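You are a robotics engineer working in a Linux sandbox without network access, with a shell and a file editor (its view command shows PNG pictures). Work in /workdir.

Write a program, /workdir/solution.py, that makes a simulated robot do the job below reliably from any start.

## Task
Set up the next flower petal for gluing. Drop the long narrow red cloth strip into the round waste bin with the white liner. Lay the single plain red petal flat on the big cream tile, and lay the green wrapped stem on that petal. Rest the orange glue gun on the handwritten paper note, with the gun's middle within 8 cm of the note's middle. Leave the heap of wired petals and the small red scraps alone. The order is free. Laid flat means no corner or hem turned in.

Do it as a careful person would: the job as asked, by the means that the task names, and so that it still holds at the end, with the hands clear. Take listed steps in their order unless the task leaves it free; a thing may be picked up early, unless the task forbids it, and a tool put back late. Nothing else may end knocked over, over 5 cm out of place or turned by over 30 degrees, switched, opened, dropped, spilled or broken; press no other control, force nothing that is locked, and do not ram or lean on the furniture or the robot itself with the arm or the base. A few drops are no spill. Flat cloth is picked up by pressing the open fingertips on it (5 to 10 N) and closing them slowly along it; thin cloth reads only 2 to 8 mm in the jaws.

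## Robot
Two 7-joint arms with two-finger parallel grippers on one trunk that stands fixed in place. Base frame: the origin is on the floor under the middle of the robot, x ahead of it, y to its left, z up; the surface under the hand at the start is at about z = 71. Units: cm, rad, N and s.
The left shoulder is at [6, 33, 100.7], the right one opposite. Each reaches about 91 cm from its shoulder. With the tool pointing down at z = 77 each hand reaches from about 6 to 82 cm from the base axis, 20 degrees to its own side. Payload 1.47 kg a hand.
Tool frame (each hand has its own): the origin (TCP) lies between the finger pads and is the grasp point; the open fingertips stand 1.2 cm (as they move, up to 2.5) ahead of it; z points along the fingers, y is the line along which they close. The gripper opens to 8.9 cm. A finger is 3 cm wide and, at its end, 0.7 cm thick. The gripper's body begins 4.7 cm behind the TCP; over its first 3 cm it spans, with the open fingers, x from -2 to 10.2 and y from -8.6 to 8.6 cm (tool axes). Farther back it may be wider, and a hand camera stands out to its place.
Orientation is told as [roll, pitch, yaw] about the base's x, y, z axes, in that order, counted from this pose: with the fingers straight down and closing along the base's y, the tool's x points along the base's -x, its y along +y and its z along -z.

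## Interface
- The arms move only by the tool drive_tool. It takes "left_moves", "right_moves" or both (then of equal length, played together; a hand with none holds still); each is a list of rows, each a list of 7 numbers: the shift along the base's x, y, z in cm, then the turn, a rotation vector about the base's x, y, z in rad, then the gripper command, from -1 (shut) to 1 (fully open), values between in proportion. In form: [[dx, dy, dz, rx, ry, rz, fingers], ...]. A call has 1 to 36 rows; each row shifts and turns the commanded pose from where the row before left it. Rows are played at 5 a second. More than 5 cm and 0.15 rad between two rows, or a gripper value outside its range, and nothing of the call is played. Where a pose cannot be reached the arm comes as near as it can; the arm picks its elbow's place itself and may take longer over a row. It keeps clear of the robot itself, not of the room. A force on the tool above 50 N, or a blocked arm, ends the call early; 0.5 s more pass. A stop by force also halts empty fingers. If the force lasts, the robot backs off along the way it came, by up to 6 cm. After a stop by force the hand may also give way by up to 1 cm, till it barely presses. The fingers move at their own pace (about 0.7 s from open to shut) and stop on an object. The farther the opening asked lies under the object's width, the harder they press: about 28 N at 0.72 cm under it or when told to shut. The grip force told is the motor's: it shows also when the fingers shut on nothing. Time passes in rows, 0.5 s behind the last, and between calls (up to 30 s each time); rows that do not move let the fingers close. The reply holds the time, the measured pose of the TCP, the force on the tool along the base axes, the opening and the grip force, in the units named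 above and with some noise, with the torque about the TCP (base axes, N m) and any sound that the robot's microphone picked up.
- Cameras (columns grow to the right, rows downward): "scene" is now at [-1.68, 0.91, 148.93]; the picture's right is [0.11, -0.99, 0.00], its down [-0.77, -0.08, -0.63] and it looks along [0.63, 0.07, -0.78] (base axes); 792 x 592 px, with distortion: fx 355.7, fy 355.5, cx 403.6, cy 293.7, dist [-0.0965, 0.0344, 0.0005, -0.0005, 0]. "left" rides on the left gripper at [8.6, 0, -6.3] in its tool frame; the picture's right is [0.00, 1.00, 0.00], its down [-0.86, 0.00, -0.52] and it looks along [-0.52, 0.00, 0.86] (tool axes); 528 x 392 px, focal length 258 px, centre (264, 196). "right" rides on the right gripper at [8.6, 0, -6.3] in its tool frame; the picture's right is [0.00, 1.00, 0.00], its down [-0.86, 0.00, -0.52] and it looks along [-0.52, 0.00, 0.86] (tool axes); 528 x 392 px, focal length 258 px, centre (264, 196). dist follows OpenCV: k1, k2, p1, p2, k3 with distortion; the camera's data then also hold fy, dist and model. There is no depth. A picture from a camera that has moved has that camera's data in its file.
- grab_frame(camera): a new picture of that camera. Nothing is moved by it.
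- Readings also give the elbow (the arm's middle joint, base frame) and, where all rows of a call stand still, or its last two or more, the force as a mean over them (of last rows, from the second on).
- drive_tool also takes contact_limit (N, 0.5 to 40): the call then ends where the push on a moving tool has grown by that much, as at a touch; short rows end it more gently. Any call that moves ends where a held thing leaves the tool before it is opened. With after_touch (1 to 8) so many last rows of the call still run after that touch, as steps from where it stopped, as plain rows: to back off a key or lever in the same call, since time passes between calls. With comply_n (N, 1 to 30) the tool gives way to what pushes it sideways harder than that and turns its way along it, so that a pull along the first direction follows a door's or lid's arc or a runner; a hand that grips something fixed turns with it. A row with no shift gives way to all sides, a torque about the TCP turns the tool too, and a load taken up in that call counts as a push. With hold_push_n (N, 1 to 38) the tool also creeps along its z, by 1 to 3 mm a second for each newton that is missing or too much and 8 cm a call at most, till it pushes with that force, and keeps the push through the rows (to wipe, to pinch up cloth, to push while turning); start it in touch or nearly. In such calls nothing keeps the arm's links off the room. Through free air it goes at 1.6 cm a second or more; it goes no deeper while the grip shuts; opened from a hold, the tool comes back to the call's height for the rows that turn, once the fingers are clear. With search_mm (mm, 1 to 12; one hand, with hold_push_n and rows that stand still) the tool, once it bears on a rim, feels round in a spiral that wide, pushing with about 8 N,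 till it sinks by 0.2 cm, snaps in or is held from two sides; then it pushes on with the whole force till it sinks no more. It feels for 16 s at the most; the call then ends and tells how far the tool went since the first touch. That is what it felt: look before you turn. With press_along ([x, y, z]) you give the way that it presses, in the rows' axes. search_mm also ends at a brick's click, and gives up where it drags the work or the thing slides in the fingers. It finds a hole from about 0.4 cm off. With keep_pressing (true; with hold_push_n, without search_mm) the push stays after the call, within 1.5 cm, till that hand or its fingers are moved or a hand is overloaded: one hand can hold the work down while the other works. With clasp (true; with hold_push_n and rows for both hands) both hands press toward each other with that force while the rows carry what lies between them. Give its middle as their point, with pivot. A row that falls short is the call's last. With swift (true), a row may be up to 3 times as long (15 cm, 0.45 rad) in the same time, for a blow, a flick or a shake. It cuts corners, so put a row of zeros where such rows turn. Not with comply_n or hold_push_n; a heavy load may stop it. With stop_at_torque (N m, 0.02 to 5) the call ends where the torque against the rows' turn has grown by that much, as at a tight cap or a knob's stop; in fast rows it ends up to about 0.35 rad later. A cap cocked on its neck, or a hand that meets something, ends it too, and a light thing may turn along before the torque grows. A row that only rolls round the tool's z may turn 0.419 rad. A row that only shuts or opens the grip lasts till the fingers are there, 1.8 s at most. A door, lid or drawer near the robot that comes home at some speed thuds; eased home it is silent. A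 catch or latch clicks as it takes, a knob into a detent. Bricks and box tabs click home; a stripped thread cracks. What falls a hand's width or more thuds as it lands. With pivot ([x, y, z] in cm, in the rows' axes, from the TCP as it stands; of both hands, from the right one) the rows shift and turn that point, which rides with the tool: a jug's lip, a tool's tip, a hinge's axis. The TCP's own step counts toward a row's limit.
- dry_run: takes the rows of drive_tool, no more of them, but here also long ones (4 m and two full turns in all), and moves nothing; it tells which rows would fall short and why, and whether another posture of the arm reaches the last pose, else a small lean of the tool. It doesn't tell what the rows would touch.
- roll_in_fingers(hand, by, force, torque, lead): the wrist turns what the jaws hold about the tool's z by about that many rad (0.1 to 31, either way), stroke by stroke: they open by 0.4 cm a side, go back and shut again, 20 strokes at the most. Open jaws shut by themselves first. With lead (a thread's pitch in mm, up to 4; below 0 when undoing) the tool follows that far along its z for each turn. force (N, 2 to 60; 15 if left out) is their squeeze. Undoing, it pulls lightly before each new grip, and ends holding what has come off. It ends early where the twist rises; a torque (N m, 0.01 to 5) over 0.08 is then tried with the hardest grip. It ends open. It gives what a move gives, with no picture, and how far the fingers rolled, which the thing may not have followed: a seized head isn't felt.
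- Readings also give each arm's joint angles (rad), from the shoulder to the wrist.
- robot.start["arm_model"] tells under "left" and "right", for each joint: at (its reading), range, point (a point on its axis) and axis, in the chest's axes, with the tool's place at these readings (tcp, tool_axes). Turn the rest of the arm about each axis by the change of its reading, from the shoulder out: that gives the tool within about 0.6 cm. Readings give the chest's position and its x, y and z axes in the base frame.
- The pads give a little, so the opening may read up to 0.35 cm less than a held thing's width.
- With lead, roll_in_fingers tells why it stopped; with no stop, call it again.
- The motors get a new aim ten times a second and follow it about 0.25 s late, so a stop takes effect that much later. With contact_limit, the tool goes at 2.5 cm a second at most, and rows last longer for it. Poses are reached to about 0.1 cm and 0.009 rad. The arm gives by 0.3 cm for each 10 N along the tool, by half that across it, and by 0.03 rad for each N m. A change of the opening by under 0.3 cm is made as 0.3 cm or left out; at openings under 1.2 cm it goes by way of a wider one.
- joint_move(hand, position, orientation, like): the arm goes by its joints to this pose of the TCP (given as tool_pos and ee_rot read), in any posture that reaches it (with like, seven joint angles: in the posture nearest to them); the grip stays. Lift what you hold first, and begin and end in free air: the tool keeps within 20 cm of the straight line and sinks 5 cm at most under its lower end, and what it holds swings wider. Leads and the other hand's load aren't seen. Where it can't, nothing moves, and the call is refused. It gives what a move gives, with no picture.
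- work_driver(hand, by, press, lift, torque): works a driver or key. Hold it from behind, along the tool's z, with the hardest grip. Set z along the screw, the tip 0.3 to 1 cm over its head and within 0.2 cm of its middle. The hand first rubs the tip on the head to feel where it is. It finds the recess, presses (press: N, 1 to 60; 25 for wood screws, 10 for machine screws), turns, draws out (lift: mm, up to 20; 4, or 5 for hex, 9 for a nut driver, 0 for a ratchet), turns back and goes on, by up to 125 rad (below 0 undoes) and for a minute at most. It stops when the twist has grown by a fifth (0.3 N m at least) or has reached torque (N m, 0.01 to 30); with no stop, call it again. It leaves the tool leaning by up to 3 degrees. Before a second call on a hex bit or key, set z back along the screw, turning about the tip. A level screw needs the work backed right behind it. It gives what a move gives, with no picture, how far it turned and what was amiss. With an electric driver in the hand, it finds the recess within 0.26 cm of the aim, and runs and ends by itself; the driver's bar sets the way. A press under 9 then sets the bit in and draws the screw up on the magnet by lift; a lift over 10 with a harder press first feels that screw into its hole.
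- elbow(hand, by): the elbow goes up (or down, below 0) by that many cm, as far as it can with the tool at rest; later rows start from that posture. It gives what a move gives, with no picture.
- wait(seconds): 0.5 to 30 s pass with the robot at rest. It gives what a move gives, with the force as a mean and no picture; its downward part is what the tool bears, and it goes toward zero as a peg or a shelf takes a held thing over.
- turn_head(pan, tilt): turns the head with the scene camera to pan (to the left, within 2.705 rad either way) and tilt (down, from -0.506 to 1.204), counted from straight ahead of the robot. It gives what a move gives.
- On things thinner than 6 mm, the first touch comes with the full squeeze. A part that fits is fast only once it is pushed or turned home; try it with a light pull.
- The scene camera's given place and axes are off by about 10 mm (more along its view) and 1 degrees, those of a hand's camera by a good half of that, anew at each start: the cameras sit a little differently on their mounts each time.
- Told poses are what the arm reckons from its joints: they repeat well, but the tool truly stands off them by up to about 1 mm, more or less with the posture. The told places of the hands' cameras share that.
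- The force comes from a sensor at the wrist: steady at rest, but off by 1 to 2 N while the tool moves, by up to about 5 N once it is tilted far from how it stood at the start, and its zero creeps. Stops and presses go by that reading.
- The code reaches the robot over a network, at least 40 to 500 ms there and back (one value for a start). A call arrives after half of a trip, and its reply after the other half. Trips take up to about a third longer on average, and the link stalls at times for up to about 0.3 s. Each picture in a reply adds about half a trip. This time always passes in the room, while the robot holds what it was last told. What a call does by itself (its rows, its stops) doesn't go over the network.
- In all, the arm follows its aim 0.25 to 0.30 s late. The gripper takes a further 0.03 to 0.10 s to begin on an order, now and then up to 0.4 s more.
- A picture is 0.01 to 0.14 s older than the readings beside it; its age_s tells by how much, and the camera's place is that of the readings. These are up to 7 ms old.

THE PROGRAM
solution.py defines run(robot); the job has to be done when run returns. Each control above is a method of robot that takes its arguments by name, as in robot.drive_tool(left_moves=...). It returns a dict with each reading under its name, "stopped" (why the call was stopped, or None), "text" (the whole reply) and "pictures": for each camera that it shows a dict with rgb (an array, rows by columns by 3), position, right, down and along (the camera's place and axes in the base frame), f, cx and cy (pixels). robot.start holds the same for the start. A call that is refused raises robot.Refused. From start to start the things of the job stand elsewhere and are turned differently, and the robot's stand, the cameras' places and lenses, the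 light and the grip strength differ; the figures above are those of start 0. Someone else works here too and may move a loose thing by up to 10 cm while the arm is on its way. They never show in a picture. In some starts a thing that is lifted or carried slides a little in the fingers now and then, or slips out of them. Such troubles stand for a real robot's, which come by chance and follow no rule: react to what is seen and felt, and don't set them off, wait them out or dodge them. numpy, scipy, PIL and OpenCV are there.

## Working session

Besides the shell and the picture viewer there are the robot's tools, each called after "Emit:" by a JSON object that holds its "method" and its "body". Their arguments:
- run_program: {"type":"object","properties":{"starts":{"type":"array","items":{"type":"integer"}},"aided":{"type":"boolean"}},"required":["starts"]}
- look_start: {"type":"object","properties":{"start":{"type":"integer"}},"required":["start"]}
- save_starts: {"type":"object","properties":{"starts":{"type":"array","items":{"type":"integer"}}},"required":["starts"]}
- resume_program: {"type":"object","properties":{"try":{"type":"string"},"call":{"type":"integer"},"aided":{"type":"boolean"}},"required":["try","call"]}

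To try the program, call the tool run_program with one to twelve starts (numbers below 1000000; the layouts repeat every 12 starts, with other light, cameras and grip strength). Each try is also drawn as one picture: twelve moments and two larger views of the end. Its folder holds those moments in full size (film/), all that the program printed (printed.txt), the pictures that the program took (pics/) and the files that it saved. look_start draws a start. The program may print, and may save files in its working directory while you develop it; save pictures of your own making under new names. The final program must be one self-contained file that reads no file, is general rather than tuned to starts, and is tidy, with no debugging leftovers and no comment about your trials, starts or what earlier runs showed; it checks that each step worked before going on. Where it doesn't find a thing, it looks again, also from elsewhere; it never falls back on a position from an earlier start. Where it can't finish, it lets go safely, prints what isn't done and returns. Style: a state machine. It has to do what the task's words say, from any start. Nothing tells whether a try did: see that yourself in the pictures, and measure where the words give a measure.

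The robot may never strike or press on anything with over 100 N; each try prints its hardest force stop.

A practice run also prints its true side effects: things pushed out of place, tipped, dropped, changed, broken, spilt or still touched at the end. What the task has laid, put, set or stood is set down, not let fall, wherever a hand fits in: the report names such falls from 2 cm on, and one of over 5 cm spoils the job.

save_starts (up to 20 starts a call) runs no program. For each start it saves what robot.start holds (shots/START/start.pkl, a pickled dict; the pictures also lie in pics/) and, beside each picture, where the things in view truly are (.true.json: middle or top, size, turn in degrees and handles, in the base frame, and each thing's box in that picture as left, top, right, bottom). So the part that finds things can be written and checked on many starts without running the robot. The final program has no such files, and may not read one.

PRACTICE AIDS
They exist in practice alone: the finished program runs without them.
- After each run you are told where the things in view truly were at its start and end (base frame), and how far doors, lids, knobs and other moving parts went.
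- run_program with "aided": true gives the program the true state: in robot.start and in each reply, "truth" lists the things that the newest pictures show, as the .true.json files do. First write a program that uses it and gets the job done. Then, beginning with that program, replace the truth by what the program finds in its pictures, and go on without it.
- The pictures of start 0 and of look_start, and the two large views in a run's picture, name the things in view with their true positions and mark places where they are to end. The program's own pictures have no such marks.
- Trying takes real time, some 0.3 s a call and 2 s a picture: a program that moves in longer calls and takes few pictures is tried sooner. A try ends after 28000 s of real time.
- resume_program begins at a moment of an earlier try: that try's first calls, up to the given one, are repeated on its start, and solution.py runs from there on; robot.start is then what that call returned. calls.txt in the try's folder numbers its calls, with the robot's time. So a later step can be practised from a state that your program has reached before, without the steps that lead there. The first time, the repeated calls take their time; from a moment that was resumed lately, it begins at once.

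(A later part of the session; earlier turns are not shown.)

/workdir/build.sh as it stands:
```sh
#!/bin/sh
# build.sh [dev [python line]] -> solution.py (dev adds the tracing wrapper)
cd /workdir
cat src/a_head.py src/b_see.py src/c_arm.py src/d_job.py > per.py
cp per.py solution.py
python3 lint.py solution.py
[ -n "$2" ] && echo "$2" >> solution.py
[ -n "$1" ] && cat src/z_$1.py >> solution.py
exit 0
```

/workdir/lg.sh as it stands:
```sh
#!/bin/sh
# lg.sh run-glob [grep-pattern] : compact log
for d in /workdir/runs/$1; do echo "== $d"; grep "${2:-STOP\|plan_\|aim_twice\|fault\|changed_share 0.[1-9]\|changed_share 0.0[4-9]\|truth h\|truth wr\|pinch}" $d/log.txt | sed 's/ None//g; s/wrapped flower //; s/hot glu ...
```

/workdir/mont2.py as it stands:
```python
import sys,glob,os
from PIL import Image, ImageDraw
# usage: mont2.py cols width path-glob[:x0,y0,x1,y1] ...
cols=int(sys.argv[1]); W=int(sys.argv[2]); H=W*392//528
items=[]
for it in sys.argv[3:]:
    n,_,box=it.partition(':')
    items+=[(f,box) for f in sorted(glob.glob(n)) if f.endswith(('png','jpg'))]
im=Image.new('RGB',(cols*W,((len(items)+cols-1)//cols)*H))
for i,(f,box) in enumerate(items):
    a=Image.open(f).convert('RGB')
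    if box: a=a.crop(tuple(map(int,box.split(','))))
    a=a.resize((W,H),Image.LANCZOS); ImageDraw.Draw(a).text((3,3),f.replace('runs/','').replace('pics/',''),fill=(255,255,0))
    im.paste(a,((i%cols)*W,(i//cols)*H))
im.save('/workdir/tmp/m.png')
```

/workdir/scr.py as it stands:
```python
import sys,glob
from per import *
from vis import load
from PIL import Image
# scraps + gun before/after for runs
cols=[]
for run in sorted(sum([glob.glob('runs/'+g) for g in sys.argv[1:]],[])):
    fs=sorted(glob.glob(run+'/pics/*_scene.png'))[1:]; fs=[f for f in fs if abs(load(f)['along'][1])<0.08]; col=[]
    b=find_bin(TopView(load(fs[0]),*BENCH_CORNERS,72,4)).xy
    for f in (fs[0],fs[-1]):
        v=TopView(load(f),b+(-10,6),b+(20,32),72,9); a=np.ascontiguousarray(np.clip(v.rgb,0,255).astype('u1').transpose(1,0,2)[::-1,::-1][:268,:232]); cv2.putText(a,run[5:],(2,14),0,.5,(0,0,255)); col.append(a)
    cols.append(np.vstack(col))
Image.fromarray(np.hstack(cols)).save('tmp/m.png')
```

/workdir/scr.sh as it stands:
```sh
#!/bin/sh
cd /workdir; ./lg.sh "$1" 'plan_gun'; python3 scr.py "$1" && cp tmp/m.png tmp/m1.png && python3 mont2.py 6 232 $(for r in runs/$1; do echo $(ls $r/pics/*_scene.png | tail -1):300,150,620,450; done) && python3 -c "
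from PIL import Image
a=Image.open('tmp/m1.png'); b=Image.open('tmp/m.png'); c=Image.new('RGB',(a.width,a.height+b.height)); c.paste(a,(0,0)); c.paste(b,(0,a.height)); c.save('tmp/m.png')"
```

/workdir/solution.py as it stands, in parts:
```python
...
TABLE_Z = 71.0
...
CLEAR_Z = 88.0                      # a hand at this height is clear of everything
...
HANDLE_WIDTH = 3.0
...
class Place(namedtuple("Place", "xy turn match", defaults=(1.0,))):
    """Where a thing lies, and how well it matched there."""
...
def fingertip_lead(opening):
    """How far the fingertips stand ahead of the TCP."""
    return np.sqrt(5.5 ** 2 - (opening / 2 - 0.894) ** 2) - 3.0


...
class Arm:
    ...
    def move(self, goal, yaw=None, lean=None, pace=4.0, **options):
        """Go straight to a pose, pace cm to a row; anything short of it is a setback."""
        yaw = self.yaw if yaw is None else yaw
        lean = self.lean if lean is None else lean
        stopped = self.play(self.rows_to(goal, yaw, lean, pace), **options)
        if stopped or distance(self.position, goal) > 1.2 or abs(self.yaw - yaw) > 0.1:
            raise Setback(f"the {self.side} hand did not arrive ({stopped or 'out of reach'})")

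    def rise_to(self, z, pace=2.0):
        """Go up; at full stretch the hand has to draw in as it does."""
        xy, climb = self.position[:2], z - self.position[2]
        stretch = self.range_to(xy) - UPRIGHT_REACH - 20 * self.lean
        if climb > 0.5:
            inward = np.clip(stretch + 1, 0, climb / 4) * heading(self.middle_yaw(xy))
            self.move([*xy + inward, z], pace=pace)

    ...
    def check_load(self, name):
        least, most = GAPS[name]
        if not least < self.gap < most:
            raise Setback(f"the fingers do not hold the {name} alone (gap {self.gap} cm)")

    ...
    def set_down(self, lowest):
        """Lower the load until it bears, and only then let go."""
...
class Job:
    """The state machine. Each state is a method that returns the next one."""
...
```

View /workdir/tmp/m.png

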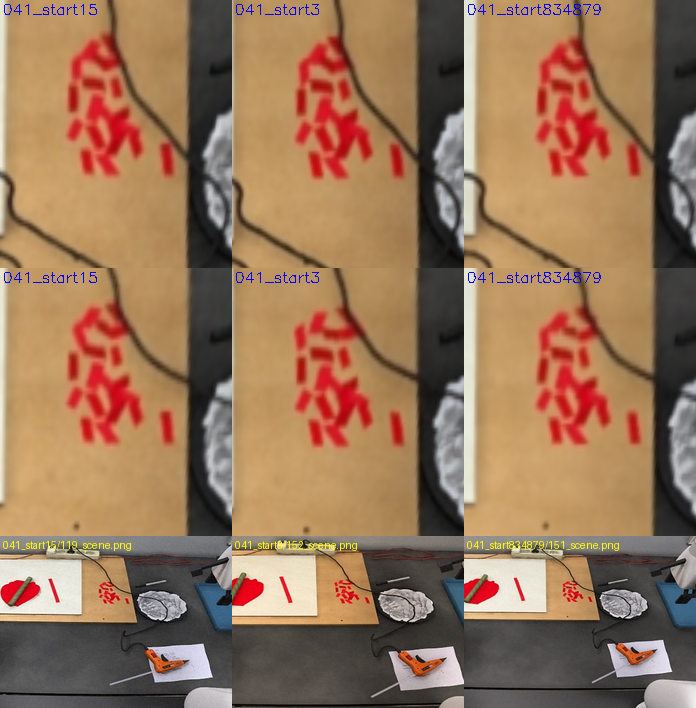

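```bash
cd /workdir; ./lg.sh '041_start3' 'T gun\|T note\|survey\|plan_gun'; ./lg.sh '041_start834879' 'T gun'; sed -n 60,66p runs/041_start3/calls.txt; sed -n 60,66p runs/041_start834879/calls.txt
```

```text
== /workdir/runs/041_start3
4 survey [] bin:0.84 note:0.89 gun:0.73 tile:0.95 petal:0.91 stem:0.75 strip:1.00
43 survey ['petal'] bin:0.84 note:0.88 gun:0.71 tile:0.94 petal:0.87 stem:0.75 strip:1.00
66 survey ['petal','stem'] bin:0.84 note:0.88 gun:0.72 tile:0.95 petal:0.89 stem:0.86 strip:1.00
75 plan_gun stray[0.0,0.0] 0 [33.6,-30.6] off[2.2,3.9] swing37 tip[20.0,-11.1]
94 survey ['petal','stem'] bin:0.83 note:0.87 gun:0.77 tile:0.95 petal:0.89 stem:0.85 strip:1.00
103 plan_gun stray[-0.7,-0.3] -0 [34.9,-33.6] off[4.3,1.2] swing-12 tip[19.0,-16.1]
122 survey ['gun','petal','stem'] bin:0.84 note:0.88 gun:0.76 tile:0.95 petal:0.89 stem:0.86 strip:1.00
== /workdir/runs/041_start834879
60 159.1 s drive_tool
61 160.7 s drive_tool
62 162.4 s drive_tool
63 162.6 s grab_frame
64 166.0 s joint_move
65 167.2 s turn_head
66 167.3 s grab_frame
60 148.5 s drive_tool
61 150.0 s drive_tool
62 151.0 s drive_tool
63 151.2 s grab_frame
64 154.4 s joint_move
65 155.5 s turn_head
66 155.7 s grab_frame
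```

```bash
cd /workdir; grep -h "truth hot" runs/041_start3/log.txt runs/041_start834879/log.txt | sed 's/truth hot glue gun//; s/None.*//' | cut -c1-90
./build.sh dev '_SKIP=("strip",); _DONE=("petal","stem")' >/dev/null; cat >> solution.py <<'E'
def _rest_gun(self):
    arm = self.right
    start, yaw = arm.position, arm.yaw
    for share, height, tshare in [(0, 3.3, 0), (1, 3.3, 1.6), (1, 3.3, 1)]:
        xy = start[:2] + share * (self.release.xy - start[:2])
        arm.move([*xy, start[2] + height], yaw + tshare * (self.release.turn - yaw), 0.0, pace=1.5 if share else 0.8, contact_limit=12)
        arm.check_load("gun")
    arm.set_down(TABLE_Z + fingertip_lead(HANDLE_WIDTH) - 0.1)
    arm.rise_to(CLEAR_Z)
    return self.check_gun
Job.rest_gun = _rest_gun
E
```

```text
[ 82 203.8]     [41.8, -6.4, 72.3] -> [41.8, -6.4, 75.6] -103.0 0 
[ 83 214.5]     [41.8, -6.4, 75.6] -> [33.6, -30.5, 75.6] -67.0 0 
[ 84 219.2]     [33.6, -30.5, 75.6] -> [33.6, -30.5, 72.7] -67.0 0 
[110 272.4]     [34.8, -29.8, 72.3] -> [34.5, -29.8, 75.4] -48.0 6 
[111 274.8]     [34.5, -29.8, 75.4] -> [34.9, -33.7, 75.4] -60.0 6 
[112 279.5]     [34.9, -33.7, 75.4] -> [34.9, -33.7, 72.7] -60.0 5 
[ 82 189.7]     [41.7, -6.5, 72.3] -> [41.6, -6.5, 75.6] -105.0 0 
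[ 83 200.3]     [41.6, -6.5, 75.6] -> [32.6, -30.5, 75.7] -68.0 0 
[ 84 205.0]     [32.6, -30.5, 75.7] -> [32.7, -30.5, 72.8] -68.0 0 
[110 255.5]     [33.4, -29.6, 72.3] -> [33.4, -29.6, 75.7] -52.0 1 
[111 258.1]     [33.4, -29.6, 75.7] -> [35.0, -33.8, 75.6] -59.0 0 
[112 262.7]     [35.0, -33.8, 75.6] -> [35.0, -33.8, 72.8] -59.0 0 
```

Emit:
{"method": "resume_program", "body": {"try": "041_start3", "call": 66, "aided": true}}

```text
start 3: the program ran to its end; ended at 308 s after 62 calls; force stops 0; side effects: none; picture: runs/042_start3/film.png
truly, at the start (base frame, cm): cloth strip middle [69.1, 8.2, 72.9], its own corners [[77.2, 11.2, 72.9], [60.6, 6.8, 72.8], [61.0, 5.4, 72.7], [77.6, 9.7, 72.8]], 100% lying open; waste bin middle [61.2, -34.2, 61.8], turned -90.0 degrees; plain petal middle [30.9, 25.0, 71.2], its own corners [[24.2, 29.7, 71.0], [21.7, 22.0, 71.0], [35.8, 18.3, 71.0], [38.0, 29.8, 71.0]], 100% lying open; work tile top [73.8, 17.0, 72.7], turned -90.0 degrees; wrapped flower stem middle [24.0, -12.1, 72.0], turned 64.0 degrees; hot glue gun middle [41.2, -6.8, 72.3], turned -109.0 degrees; handwritten note middle [31.0, -35.0, 71.0], its own corners [[22.4, -25.5, 71.0], [24.4, -44.5, 71.0], [39.7, -45.6, 71.0], [37.7, -24.5, 71.0]], 100% lying open; cloth offcut middle [62.9, -20.9, 72.1], its own corners [[61.1, -21.7, 72.0], [64.6, -21.2, 72.0], [64.7, -20.1, 72.0], [61.2, -20.5, 72.0]], 100% lying open; glue gun cord middle [65.5, -11.1, 73.9]; cloth offcut middle [64.3, -17.4, 72.1], its own corners [[63.6, -18.3, 72.0], [65.9, -17.5, 72.1], [65.0, -16.5, 72.1], [62.8, -17.4, 72.0]], 100% lying open; cloth offcut middle [62.2, -14.2, 72.1], its own corners [[61.1, -15.8, 72.0], [63.4, -14.2, 72.1], [63.3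, -12.7, 72.0], [61.0, -14.3, 72.0]], 100% lying open; cloth offcut middle [64.3, -15.1, 72.1], its own corners [[63.1, -15.4, 72.1], [65.6, -16.5, 72.2], [65.5, -14.9, 72.2], [63.0, -13.7, 72.0]], 100% lying open; cloth offcut middle [66.0, -16.6, 72.1], its own corners [[66.1, -17.9, 72.0], [67.2, -15.6, 72.1], [65.9, -15.3, 72.1], [64.8, -17.6, 72.0]], 100% lying open; cloth offcut middle [65.8, -15.1, 72.2], its own corners [[64.5, -15.7, 72.2], [66.7, -15.7, 72.2], [67.2, -14.5, 72.2], [65.0, -14.5, 72.2]], 100% lying open; cloth offcut middle [62.5, -12.1, 72.1], its own corners [[61.0, -12.9, 72.0], [63.8, -12.5, 72.1], [63.9, -11.2, 72.0], [61.1, -11.7, 72.0]], 100% lying open; cloth offcut middle [65.2, -13.0, 72.1], its own corners [[64.0, -14.3, 72.0], [66.7, -13.0, 72.0], [66.4, -11.7, 72.0], [63.7, -13.0, 72.0]], 100% lying open
truly, at the end (base frame, cm): cloth strip middle [69.1, 8.2, 72.9], its own corners [[77.2, 11.2, 72.9], [60.6, 6.8, 72.8], [61.0, 5.4, 72.7], [77.6, 9.7, 72.8]], 100% lying open; waste bin middle [61.2, -34.2, 61.8], turned -90.0 degrees; plain petal middle [68.6, 24.3, 72.9], its own corners [[62.6, 29.8, 72.7], [59.1, 22.5, 72.7], [72.6, 17.0, 73.2], [76.2, 28.1, 72.8]], 100% lying open; work tile top [73.8, 17.0, 72.7], turned -90.0 degrees; wrapped flower stem middle [68.6, 26.3, 73.8], turned 171.0 degrees; hot glue gun middle [34.9, -33.7, 72.3], turned -61.0 degrees; handwritten note middle [31.0, -35.1, 71.0], its own corners [[22.5, -25.5, 71.0], [24.5, -44.6, 71.0], [39.8, -45.6, 71.0], [37.7, -24.5, 71.0]], 100% lying open; glue gun switch middle [33.8, -29.3, 73.7], turned to 12.0 degrees (shut -12.0, open 12.0); glue gun trigger middle [33.2, -33.1, 72.4], turned to -0.0 degrees (shut 0.0, open 22.0); stem wire middle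 [58.9, 40.9, 72.1], turned -7.0 degrees; stem wire middle [59.0, 40.6, 72.1], turned -7.0 degrees; stem wire middle [59.2, 41.2, 72.1], turned -7.0 degrees; stem wire middle [60.0, 39.1, 72.1], turned -5.0 degrees; stem wire middle [60.0, 40.3, 72.1], turned -7.0 degrees; stem wire middle [60.0, 40.0, 72.1], turned -6.0 degrees; stem wire middle [60.3, 38.8, 72.1], turned -5.0 degrees
truly, parts that move: glue stick in the gun slides from 0 (shut) to 90 (open) mm: 0 at the start, 0 to 0.9 on the way, 0.9 at the end; glue gun switch turns from -12 (shut) to 12 (open) degrees: 12 at the start, 12 to 12 on the way, 12 at the end; glue gun trigger turns from 0 (shut) to 22 (open) degrees: -0 at the start, -0 to -0 on the way, -0 at the end
Setback in check_gun: the glue stick is too near the robot
NOT DONE: drop the strip into the bin
Done: lay the petal flat on the tile
Done: lay the stem on the petal
Done: rest the glue gun on the note
```

Emit:
{"method": "resume_program", "body": {"try": "041_start834879", "call": 66, "aided": true}}

```text
start 834879: the program ran to its end; ended at 289 s after 62 calls; force stops 0; side effects: none; picture: runs/043_start834879/film.png
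truly, at the start (base frame, cm): cloth strip middle [69.1, 8.2, 72.9], its own corners [[77.2, 11.2, 72.9], [60.6, 6.8, 72.8], [61.0, 5.4, 72.7], [77.6, 9.7, 72.8]], 100% lying open; waste bin middle [61.2, -34.2, 61.8], turned -90.0 degrees; plain petal middle [30.9, 25.0, 71.2], its own corners [[24.2, 29.7, 71.0], [21.7, 22.0, 71.0], [35.8, 18.3, 71.0], [38.0, 29.8, 71.0]], 100% lying open; work tile top [73.8, 17.0, 72.7], turned -90.0 degrees; wrapped flower stem middle [24.0, -12.1, 72.0], turned 64.0 degrees; hot glue gun middle [41.2, -6.8, 72.3], turned -109.0 degrees; handwritten note middle [31.0, -35.0, 71.0], its own corners [[22.4, -25.5, 71.0], [24.4, -44.5, 71.0], [39.7, -45.6, 71.0], [37.7, -24.5, 71.0]], 100% lying open; cloth offcut middle [62.9, -20.9, 72.1], its own corners [[61.1, -21.7, 72.0], [64.6, -21.2, 72.0], [64.7, -20.1, 72.0], [61.2, -20.5, 72.0]], 100% lying open; cloth offcut middle [62.2, -14.2, 72.1], its own corners [[61.1, -15.8, 72.0], [63.4, -14.2, 72.1], [63.3, -12.7, 72.0], [61.0, -14.3, 72.0]], 100% lying open; cloth offcut middle [64.3, -17.4, 72.1], its own corners [[63.6, -18.3, 72.0], [65.9, -17.5, 72.1], [65.0, -16.5, 72.1], [62.8, -17.4, 72.0]], 100% lying open; glue gun cord middle [65.5, -11.1, 73.9]; cloth offcut middle [64.3, -15.1, 72.1], its own corners [[63.1, -15.4, 72.1], [65.6, -16.5, 72.2], [65.5, -14.9, 72.2], [63.0, -13.7, 72.0]], 100% lying open; cloth offcut middle [62.5, -12.1, 72.1], its own corners [[61.0, -12.9, 72.0], [63.8, -12.5, 72.1], [63.9, -11.2, 72.0], [61.1, -11.7, 72.0]], 100% lying open; cloth offcut middle [66.0, -16.6, 72.1], its own corners [[66.1, -17.9, 72.0], [67.2, -15.6, 72.1], [65.9, -15.3, 72.1], [64.8, -17.6, 72.0]], 100% lying open; cloth offcut middle [65.8, -15.1, 72.2], its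 own corners [[64.5, -15.7, 72.2], [66.7, -15.7, 72.2], [67.2, -14.5, 72.2], [65.0, -14.5, 72.2]], 100% lying open; cloth offcut middle [65.2, -13.0, 72.1], its own corners [[64.0, -14.3, 72.0], [66.7, -13.0, 72.0], [66.4, -11.7, 72.0], [63.7, -13.0, 72.0]], 100% lying open
truly, at the end (base frame, cm): cloth strip middle [69.1, 8.2, 72.9], its own corners [[77.2, 11.2, 72.9], [60.6, 6.8, 72.8], [61.0, 5.4, 72.7], [77.6, 9.7, 72.8]], 100% lying open; waste bin middle [61.2, -34.2, 61.8], turned -90.0 degrees; plain petal middle [68.0, 24.8, 72.9], its own corners [[62.7, 31.0, 72.7], [58.4, 24.2, 72.7], [71.1, 17.1, 73.7], [76.1, 27.5, 73.2]], 100% lying open; work tile top [73.8, 17.0, 72.7], turned -90.0 degrees; wrapped flower stem middle [68.6, 26.0, 73.8], turned 164.0 degrees; hot glue gun middle [35.0, -33.8, 72.3], turned -60.0 degrees; handwritten note middle [31.0, -35.0, 71.0], its own corners [[22.4, -25.5, 71.0], [24.6, -44.6, 71.0], [39.8, -45.5, 71.0], [37.6, -24.4, 71.0]], 100% lying open; glue gun switch middle [33.9, -29.4, 73.7], turned to 12.0 degrees (shut -12.0, open 12.0); glue gun trigger middle [33.3, -33.2, 72.4], turned to -0.0 degrees (shut 0.0, open 22.0); stem wire middle [58.9, 40.9, 72.1], turned -7.0 degrees; stem wire middle [59.0, 40.6, 72.1], turned -7.0 degrees; stem wire middle [59.2, 41.2, 72.1], turned -7.0 degrees; stem wire middle [60.0, 39.1, 72.1], turned -5.0 degrees; stem wire middle [60.0, 40.3, 72.1], turned -7.0 degrees; stem wire middle [60.0, 40.0, 72.1], turned -6.0 degrees; stem wire middle [60.3, 38.8, 72.1], turned -5.0 degrees
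truly, parts that move: glue stick in the gun slides from 0 (shut) to 90 (open) mm: 0 at the start, 0 to 0.2 on the way, 0.2 at the end; glue gun switch turns from -12 (shut) to 12 (open) degrees: 12 at the start, 12 to 12 on the way, 12 at the end; glue gun trigger turns from 0 (shut) to 22 (open) degrees: -0 at the start, -0 to -0 on the way, -0 at the end
Setback in check_gun: the glue stick is too near the robot
NOT DONE: drop the strip into the bin
Done: lay the petal flat on the tile
Done: lay the stem on the petal
Done: rest the glue gun on the note
```

```bash
cd /workdir; grep -h "truth hot" runs/04[23]_*/log.txt | sed 's/truth hot glue gun//; s/None.*//' | cut -c1-90; ./scr.sh '04[23]_*'
```

```text
[ 20 212.4]     [41.8, -6.4, 72.3] -> [41.8, -6.4, 75.6] -103.0 0 
[ 21 223.2]     [41.8, -6.4, 75.6] -> [35.7, -30.5, 75.6] -44.0 1 
[ 22 225.2]     [35.7, -30.5, 75.6] -> [33.7, -30.6, 75.5] -66.0 0 
[ 23 229.9]     [33.7, -30.6, 75.5] -> [33.7, -30.6, 72.8] -66.0 0 
[ 49 283.2]     [34.6, -29.7, 72.3] -> [34.3, -29.7, 75.4] -49.0 5 
[ 50 285.7]     [34.3, -29.7, 75.4] -> [34.1, -33.6, 75.4] -68.0 5 
[ 52 291.6]     [34.8, -33.6, 75.6] -> [34.8, -33.7, 72.8] -61.0 5 
[ 20 197.6]     [41.6, -6.5, 72.3] -> [41.7, -6.5, 75.6] -105.0 0 
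[ 21 208.4]     [41.7, -6.5, 75.6] -> [34.5, -30.6, 75.6] -46.0 0 
[ 22 210.4]     [34.5, -30.6, 75.6] -> [32.6, -30.7, 75.7] -68.0 0 
[ 23 215.1]     [32.6, -30.7, 75.7] -> [32.6, -30.6, 72.9] -68.0 0 
[ 49 264.8]     [33.2, -29.7, 72.3] -> [33.2, -29.7, 75.7] -53.0 1 
[ 50 267.5]     [33.2, -29.7, 75.7] -> [34.6, -33.8, 75.6] -64.0 1 
[ 52 273.2]     [35.0, -33.8, 75.6] -> [35.0, -33.8, 72.8] -60.0 1 
== /workdir/runs/042_start3
13 plan_gun stray[0.0,0.0] 0 [33.5,-30.6] off[2.2,3.9] swing37 tip[20.0,-11.1]
42 plan_gun stray[-0.7,-0.3] 0 [35.0,-33.6] off[4.3,1.2] swing-12 tip[19.3,-15.9]
== /workdir/runs/043_start834879
13 plan_gun stray[0.0,0.0] 0 [32.5,-30.6] off[1.2,4.3] swing36 tip[19.5,-10.8]
42 plan_gun stray[-0.5,-0.0] 1 [35.1,-33.8] off[4.3,1.2] swing-7 tip[19.3,-16.2]
```

View /workdir/tmp/m.png

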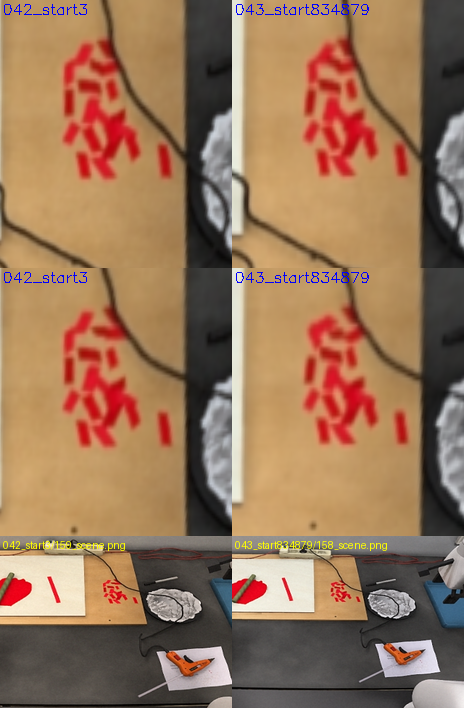

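```bash
cd /workdir
./build.sh dev '_SKIP=("strip",); _DONE=("petal","stem")' >/dev/null; cat >> solution.py <<'E'
_pg0 = plan_gun; _cnt = [0]
def plan_gun(arm, gun, note, home, room):
    _cnt[0] += 1
    r = _pg0(arm, gun, note, home, room)
    return Place(note.xy + (4.3, 1.2), gun.turn + np.radians(44)) if _cnt[0] == 1 else r
E
```

```text
(no output)
```

Emit:
{"method": "resume_program", "body": {"try": "041_start3", "call": 66, "aided": true}}

```text
start 3: the program ran to its end; ended at 245 s after 32 calls; force stops 0; side effects: none; picture: runs/044_start3/film.png
truly, at the start (base frame, cm): cloth strip middle [69.1, 8.2, 72.9], its own corners [[77.2, 11.2, 72.9], [60.6, 6.8, 72.8], [61.0, 5.4, 72.7], [77.6, 9.7, 72.8]], 100% lying open; waste bin middle [61.2, -34.2, 61.8], turned -90.0 degrees; plain petal middle [30.9, 25.0, 71.2], its own corners [[24.2, 29.7, 71.0], [21.7, 22.0, 71.0], [35.8, 18.3, 71.0], [38.0, 29.8, 71.0]], 100% lying open; work tile top [73.8, 17.0, 72.7], turned -90.0 degrees; wrapped flower stem middle [24.0, -12.1, 72.0], turned 64.0 degrees; hot glue gun middle [41.2, -6.8, 72.3], turned -109.0 degrees; handwritten note middle [31.0, -35.0, 71.0], its own corners [[22.4, -25.5, 71.0], [24.4, -44.5, 71.0], [39.7, -45.6, 71.0], [37.7, -24.5, 71.0]], 100% lying open; cloth offcut middle [62.9, -20.9, 72.1], its own corners [[61.1, -21.7, 72.0], [64.6, -21.2, 72.0], [64.7, -20.1, 72.0], [61.2, -20.5, 72.0]], 100% lying open; glue gun cord middle [65.5, -11.1, 73.9]; cloth offcut middle [64.3, -17.4, 72.1], its own corners [[63.6, -18.3, 72.0], [65.9, -17.5, 72.1], [65.0, -16.5, 72.1], [62.8, -17.4, 72.0]], 100% lying open; cloth offcut middle [62.2, -14.2, 72.1], its own corners [[61.1, -15.8, 72.0], [63.4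, -14.2, 72.1], [63.3, -12.7, 72.0], [61.0, -14.3, 72.0]], 100% lying open; cloth offcut middle [64.3, -15.1, 72.1], its own corners [[63.1, -15.4, 72.1], [65.6, -16.5, 72.2], [65.5, -14.9, 72.2], [63.0, -13.7, 72.0]], 100% lying open; cloth offcut middle [66.0, -16.6, 72.1], its own corners [[66.1, -17.9, 72.0], [67.2, -15.6, 72.1], [65.9, -15.3, 72.1], [64.8, -17.6, 72.0]], 100% lying open; cloth offcut middle [65.8, -15.1, 72.2], its own corners [[64.5, -15.7, 72.2], [66.7, -15.7, 72.2], [67.2, -14.5, 72.2], [65.0, -14.5, 72.2]], 100% lying open; cloth offcut middle [62.5, -12.1, 72.1], its own corners [[61.0, -12.9, 72.0], [63.8, -12.5, 72.1], [63.9, -11.2, 72.0], [61.1, -11.7, 72.0]], 100% lying open; cloth offcut middle [65.2, -13.0, 72.1], its own corners [[64.0, -14.3, 72.0], [66.7, -13.0, 72.0], [66.4, -11.7, 72.0], [63.7, -13.0, 72.0]], 100% lying open
truly, at the end (base frame, cm): cloth strip middle [69.1, 8.2, 72.9], its own corners [[77.2, 11.2, 72.9], [60.6, 6.8, 72.8], [61.0, 5.4, 72.7], [77.6, 9.7, 72.8]], 100% lying open; waste bin middle [61.2, -34.2, 61.8], turned -90.0 degrees; plain petal middle [68.6, 24.3, 72.9], its own corners [[62.6, 29.8, 72.7], [59.1, 22.5, 72.7], [72.6, 17.0, 73.2], [76.2, 28.1, 72.8]], 100% lying open; work tile top [73.8, 17.0, 72.7], turned -90.0 degrees; wrapped flower stem middle [68.6, 26.3, 73.8], turned 171.0 degrees; hot glue gun middle [35.7, -33.2, 72.3], turned -60.0 degrees; handwritten note middle [31.0, -35.0, 71.0], its own corners [[22.5, -25.5, 71.0], [24.4, -44.5, 71.0], [39.7, -45.6, 71.0], [37.7, -24.5, 71.0]], 100% lying open; glue gun switch middle [34.5, -28.9, 73.7], turned to 12.0 degrees (shut -12.0, open 12.0); glue gun trigger middle [34.0, -32.7, 72.4], turned to -0.0 degrees (shut 0.0, open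 22.0); stem wire middle [58.9, 40.9, 72.1], turned -7.0 degrees; stem wire middle [59.0, 40.6, 72.1], turned -7.0 degrees; stem wire middle [59.2, 41.2, 72.1], turned -7.0 degrees; stem wire middle [60.0, 39.1, 72.1], turned -5.0 degrees; stem wire middle [60.0, 40.3, 72.1], turned -7.0 degrees; stem wire middle [60.0, 40.0, 72.1], turned -6.0 degrees; stem wire middle [60.3, 38.8, 72.1], turned -5.0 degrees
truly, parts that move: glue gun switch turns from -12 (shut) to 12 (open) degrees: 12 at the start, 12 to 12 on the way, 12 at the end; glue gun trigger turns from 0 (shut) to 22 (open) degrees: -0 at the start, -0 to -0 on the way, -0 at the end; glue stick in the gun slides from 0 (shut) to 90 (open) mm: 0 at the start, 0 to 0 on the way, 0 at the end
NOT DONE: drop the strip into the bin
Done: lay the petal flat on the tile
Done: lay the stem on the petal
Done: rest the glue gun on the note
```

Emit:
{"method": "resume_program", "body": {"try": "041_start834879", "call": 66, "aided": true}}

```text
start 834879: the program ran to its end; ended at 230 s after 32 calls; force stops 0; side effects: none; picture: runs/045_start834879/film.png
truly, at the start (base frame, cm): cloth strip middle [69.1, 8.2, 72.9], its own corners [[77.2, 11.2, 72.9], [60.6, 6.8, 72.8], [61.0, 5.4, 72.7], [77.6, 9.7, 72.8]], 100% lying open; waste bin middle [61.2, -34.2, 61.8], turned -90.0 degrees; plain petal middle [30.9, 25.0, 71.2], its own corners [[24.2, 29.7, 71.0], [21.7, 22.0, 71.0], [35.8, 18.3, 71.0], [38.0, 29.8, 71.0]], 100% lying open; work tile top [73.8, 17.0, 72.7], turned -90.0 degrees; wrapped flower stem middle [24.0, -12.1, 72.0], turned 64.0 degrees; hot glue gun middle [41.2, -6.8, 72.3], turned -109.0 degrees; handwritten note middle [31.0, -35.0, 71.0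], its own corners [[22.4, -25.5, 71.0], [24.4, -44.5, 71.0], [39.7, -45.6, 71.0], [37.7, -24.5, 71.0]], 100% lying open; cloth offcut middle [62.9, -20.9, 72.1], its own corners [[61.1, -21.7, 72.0], [64.6, -21.2, 72.0], [64.7, -20.1, 72.0], [61.2, -20.5, 72.0]], 100% lying open; cloth offcut middle [62.2, -14.2, 72.1], its own corners [[61.1, -15.8, 72.0], [63.4, -14.2, 72.1], [63.3, -12.7, 72.0], [61.0, -14.3, 72.0]], 100% lying open; cloth offcut middle [64.3, -17.4, 72.1], its own corners [[63.6, -18.3, 72.0], [65.9, -17.5, 72.1], [65.0, -16.5, 72.1], [62.8, -17.4, 72.0]], 100% lying open; glue gun cord middle [65.5, -11.1, 73.9]; cloth offcut middle [64.3, -15.1, 72.1], its own corners [[63.1, -15.4, 72.1], [65.6, -16.5, 72.2], [65.5, -14.9, 72.2], [63.0, -13.7, 72.0]], 100% lying open; cloth offcut middle [62.5, -12.1, 72.1], its own corners [[61.0, -12.9, 72.0], [63.8, -12.5, 72.1], [63.9, -11.2, 72.0], [61.1, -11.7, 72.0]], 100% lying open; cloth offcut middle [66.0, -16.6, 72.1], its own corners [[66.1, -17.9, 72.0], [67.2, -15.6, 72.1], [65.9, -15.3, 72.1], [64.8, -17.6, 72.0]], 100% lying open; cloth offcut middle [65.8, -15.1, 72.2], its own corners [[64.5, -15.7, 72.2], [66.7, -15.7, 72.2], [67.2, -14.5, 72.2], [65.0, -14.5, 72.2]], 100% lying open; cloth offcut middle [65.2, -13.0, 72.1], its own corners [[64.0, -14.3, 72.0], [66.7, -13.0, 72.0], [66.4, -11.7, 72.0], [63.7, -13.0, 72.0]], 100% lying open
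truly, at the end (base frame, cm): cloth strip middle [69.1, 8.2, 72.9], its own corners [[77.2, 11.2, 72.9], [60.6, 6.8, 72.8], [61.0, 5.4, 72.7], [77.6, 9.7, 72.8]], 100% lying open; waste bin middle [61.2, -34.2, 61.8], turned -90.0 degrees; plain petal middle [68.0, 24.8, 72.9], its own corners [[62.7, 31.0, 72.7], [58.4, 24.2, 72.7], [71.1, 17.1, 73.7], [76.1, 27.5, 73.2]], 100% lying open; work tile top [73.8, 17.0, 72.7], turned -90.0 degrees; wrapped flower stem middle [68.6, 26.0, 73.8], turned 164.0 degrees; hot glue gun middle [35.6, -33.6, 72.3], turned -61.0 degrees; handwritten note middle [31.0, -35.0, 71.0], its own corners [[22.4, -25.5, 71.0], [24.4, -44.5, 71.0], [39.7, -45.6, 71.0], [37.7, -24.5, 71.0]], 100% lying open; glue gun switch middle [34.6, -29.3, 73.7], turned to 12.0 degrees (shut -12.0, open 12.0); glue gun trigger middle [34.0, -33.1, 72.4], turned to -0.0 degrees (shut 0.0, open 22.0); stem wire middle [58.9, 40.9, 72.1], turned -7.0 degrees; stem wire middle [59.0, 40.6, 72.1], turned -7.0 degrees; stem wire middle [59.2, 41.2, 72.1], turned -7.0 degrees; stem wire middle [60.0, 39.1, 72.1], turned -5.0 degrees; stem wire middle [60.0, 40.3, 72.1], turned -7.0 degrees; stem wire middle [60.0, 40.0, 72.1], turned -6.0 degrees; stem wire middle [60.3, 38.8, 72.1], turned -5.0 degrees
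truly, parts that move: glue gun trigger turns from 0 (shut) to 22 (open) degrees: -0 at the start, -0 to -0 on the way, -0 at the end; glue stick in the gun slides from 0 (shut) to 90 (open) mm: 0 at the start, 0 to 0 on the way, 0 at the end; glue gun switch turns from -12 (shut) to 12 (open) degrees: 12 at the start, 12 to 12 on the way, 12 at the end
NOT DONE: drop the strip into the bin
Done: lay the petal flat on the tile
Done: lay the stem on the petal
Done: rest the glue gun on the note
```

```bash
cd /workdir; grep -h "truth hot" runs/04[45]_*/log.txt | sed 's/truth hot glue gun//; s/None.*//' | cut -c1-90; ./scr.sh '04[45]_*'
```

```text
[ 20 211.6]     [41.8, -6.4, 72.3] -> [41.8, -6.4, 75.6] -103.0 0 
[ 21 223.2]     [41.8, -6.4, 75.6] -> [35.6, -33.3, 75.5] -60.0 1 
[ 22 227.9]     [35.6, -33.3, 75.5] -> [35.7, -33.2, 72.7] -60.0 1 
[ 20 198.2]     [41.6, -6.5, 72.3] -> [41.6, -6.5, 75.5] -105.0 0 
[ 21 209.7]     [41.6, -6.5, 75.5] -> [35.7, -33.6, 75.6] -61.0 0 
[ 22 214.3]     [35.7, -33.6, 75.6] -> [35.7, -33.6, 72.7] -61.0 0 
== /workdir/runs/044_start3
13 plan_gun stray[0.0,0.0] 0 [33.5,-30.5] off[2.2,3.9] swing37 tip[20.0,-11.1]
== /workdir/runs/045_start834879
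13 plan_gun stray[0.0,0.0] 0 [32.4,-30.6] off[1.2,4.3] swing36 tip[19.5,-10.8]
```

View /workdir/tmp/m.png

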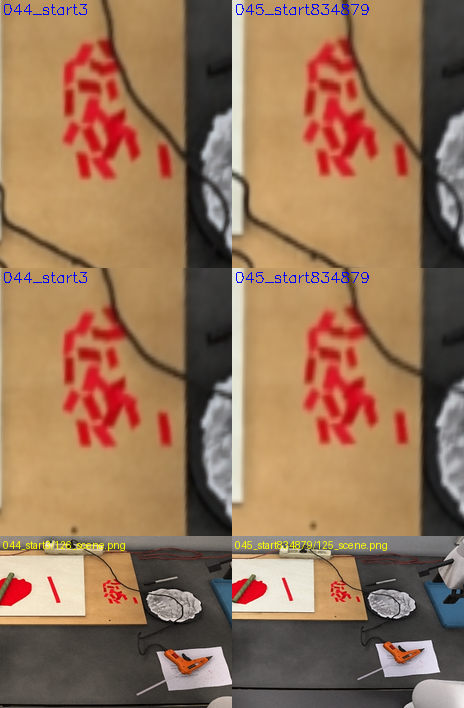

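```bash
cd /workdir && cat build.sh && cat t_plan.py && grep -n "def plan_gun" -A75 src/d_job.py && grep -n "CORD_LEAD\|PLUG" src/*.py
```

```text
#!/bin/sh
# build.sh [dev [python line]] -> solution.py (dev adds the tracing wrapper)
cd /workdir
cat src/a_head.py src/b_see.py src/c_arm.py src/d_job.py > per.py
cp per.py solution.py
python3 lint.py solution.py
[ -n "$2" ] && echo "$2" >> solution.py
[ -n "$1" ] && cat src/z_$1.py >> solution.py
exit 0
import per; from per import *
class A:
    shoulder=SHOULDER*(1,-1)
    def range_to(s,xy): return distance(xy,s.shoulder)
L={0:(36.1,-5.3,-66,31,-25),1:(33.3,-18,149,31,-30),3:(41.2,-6.8,-109,31,-35),4:(34.2,-20.3,130,36,-35),5:(28.7,-18.8,-77,36,-35),6:(45,-11.1,-19,41,-30),7:(33.5,-5.7,-63,36,-35),8:(38.4,-19,19,36,-35),9:(44.7,8.1,13,31,-25),10:(31.1,-7.2,87,31,-30)}
for k,(x,y,t,nx,ny) in L.items():
    g=Place(np.array([x,y]),np.radians(t)); n=Place(np.array([nx,ny],float),1.6); out=[]
    if k==9: g=unwound(g,n)
    for per.CORD_LEAD in (0,15,18,20,24):
        r=plan_gun(A(),g,n,n,lambda p:np.full(len(p),9.0)); out.append(f"{np.round(r.xy-n.xy,1)} {np.degrees(r.turn):.0f}")
    print(k,' | '.join(out))
70:def plan_gun(arm, gun, note, home, room):
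71-    """A place for the gun on the note that is also good once a strayed note is home again.
72-
73-    The cord is to swing little. Where it runs from the handle straight toward the plug, it
74-    swings less if the handle keeps pointing at where it lay.
75-    """
76-    straight = max(np.cos(gun.turn + np.pi / 2 - bearing(PLUG - gun.xy)), 0)
77-    lead = (0.0, CORD_LEAD * straight)
78-    options = []
79-    for offset in np.vstack([(0, 0), circle(1.5, 8), circle(3.0, 16), circle(4.5, 24)]):
80-        xy = note.xy + offset
81-        for twist in np.radians(np.arange(-60, 61, 5)):
82-            rest = Place(xy, slack_turn(gun, xy) + twist)
83-            swing = abs(rest.to_base(lead)[1] - gun.to_base(lead)[1])
84-            cost = 0.08 * offset @ offset + 0.7 * swing + awkwardness(arm, gun, rest, room)
85-            if has_strayed(note, home):
86-                cost += 0.5 * awkwardness(arm, gun, carried_along(rest, note, home), room)
87-            options.append((cost, rest))
88-    return min(options, key=lambda option: option[0])[1]
89-
90-
91-def plan_return(arm, gun, note, home, room):
92-    """Where to slide the note: home or nearly, and so that the gun on it lies well."""
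93-    def cost(goal):
94-        return (0.6 * distance(goal.xy, home.xy) ** 2 + 60 * (goal.turn - home.turn) ** 2
95-                + awkwardness(arm, gun, carried_along(gun, note, goal), room))
96-
97-    offsets = np.vstack([(0, 0), circle(1.0, 8), circle(2.0, 12)])
98-    return min((Place(home.xy + offset, home.turn + turn) for offset in offsets
99-                for turn in np.linspace(-0.15, 0.15, 7)), key=cost)
100-
101-
102-def plan_press(arm, view, gun, note, goal):
103-    """A place and an opening at which both fingertips find bare paper, wide apart by the gun."""
104-    covered = view.opened(~view.pale, 0.15) | view.polygon(gun.to_base(GUN_STICK))
105-    bare = view.depth_in(view.polygon(note.to_base(NOTE.outline)) & ~view.grown(covered, 0.6))
106-    axes = [np.arange(-side / 2, side / 2, 0.5) for side in NOTE_SIZE]
107-    spots = note.to_base(list(itertools.product(*axes)))
108-    ends = goal.xy + turned(spots - note.xy, wrapped(goal.turn - note.turn, np.pi))
109-    spots = spots[np.minimum(arm.range_to(spots), arm.range_to(ends)) > NEAREST_REACH]
110-    options = []
111-    for turn, opening in itertools.product(np.arange(0, np.pi, 0.2), (2.0, 4.0, 6.0, 8.0)):
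112-        tips = turned([*rectangle(FINGER_WIDTH, opening + 0.7), *rectangle(0, opening + 0.7)], turn)
113-        margins = view.sample(bare, spots[:, None] + tips).min(axis=1)
114-        merits = opening + 3 * np.minimum(margins, 1.5) - distance(spots, gun.xy)
115-        options += [(merit, Place(spot, turn), opening)
116-                    for spot, margin, merit in zip(spots, margins, merits) if margin > 0.5]
117-    if not options:
118-        raise Setback("there is no bare paper to press on")
119-    return max(options, key=lambda option: option[0])[1:]
120-
121-
122-def plan_petal(arm, tile, room):
123-    """The place in reach that leaves the petal the most room on the tile."""
124-    axis = np.arange(-10, 10.1, 0.5)
125-    spots = tile.to_base(list(itertools.product(axis, axis)))
126-    clearance = np.minimum(tile_margin(tile, spots), room(spots))
127-    beyond = np.maximum(arm.range_to(spots) - (UPRIGHT_REACH - 0.5), 0)
128-    xy = spots[(np.minimum(clearance, 14) - 5 * beyond - 0.02 * arm.range_to(spots)).argmax()]
129-    outward = bearing(xy - arm.shoulder)
130-    for swing in (0.0, 0.8, 1.2, 1.6):
131-        place = Place(xy, outward + swing)
132-        if arm.range_to(place.to_base(PETAL_GRIP)) <= UPRIGHT_REACH:
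133-            break
134-    return place
135-
136-
137-def best_grip(view, blocked, opening, options, misses):
138-    """Of (grip, cost) options, the one with the most room for the fingers as they close.
139-
140-    Places where a grip has come up wrong before are shunned.
141-    """
142-    clearance = np.minimum(view.depth_in(~blocked), 2.0)
143-    sweep = list(itertools.product(np.linspace(-1, 1, 5) * FINGER_WIDTH / 2,
144-                                   np.linspace(-1, 1, 13) * (opening / 2 + 0.7)))
145-
src/a_head.py:32:PLUG = (108.0, 0.0)                 # roughly: the gun's cord comes from behind the bench
src/a_head.py:57:CORD_LEAD = 20.0                    # how far out the stiff cord follows the handle
src/d_job.py:48:    return gun.turn + wrapped(bearing(xy - PLUG) - bearing(gun.xy - PLUG))
src/d_job.py:53:    twist = wrapped(bearing(gun.xy - PLUG) - (gun.turn + np.pi / 2))
src/d_job.py:76:    straight = max(np.cos(gun.turn + np.pi / 2 - bearing(PLUG - gun.xy)), 0)
src/d_job.py:77:    lead = (0.0, CORD_LEAD * straight)
```

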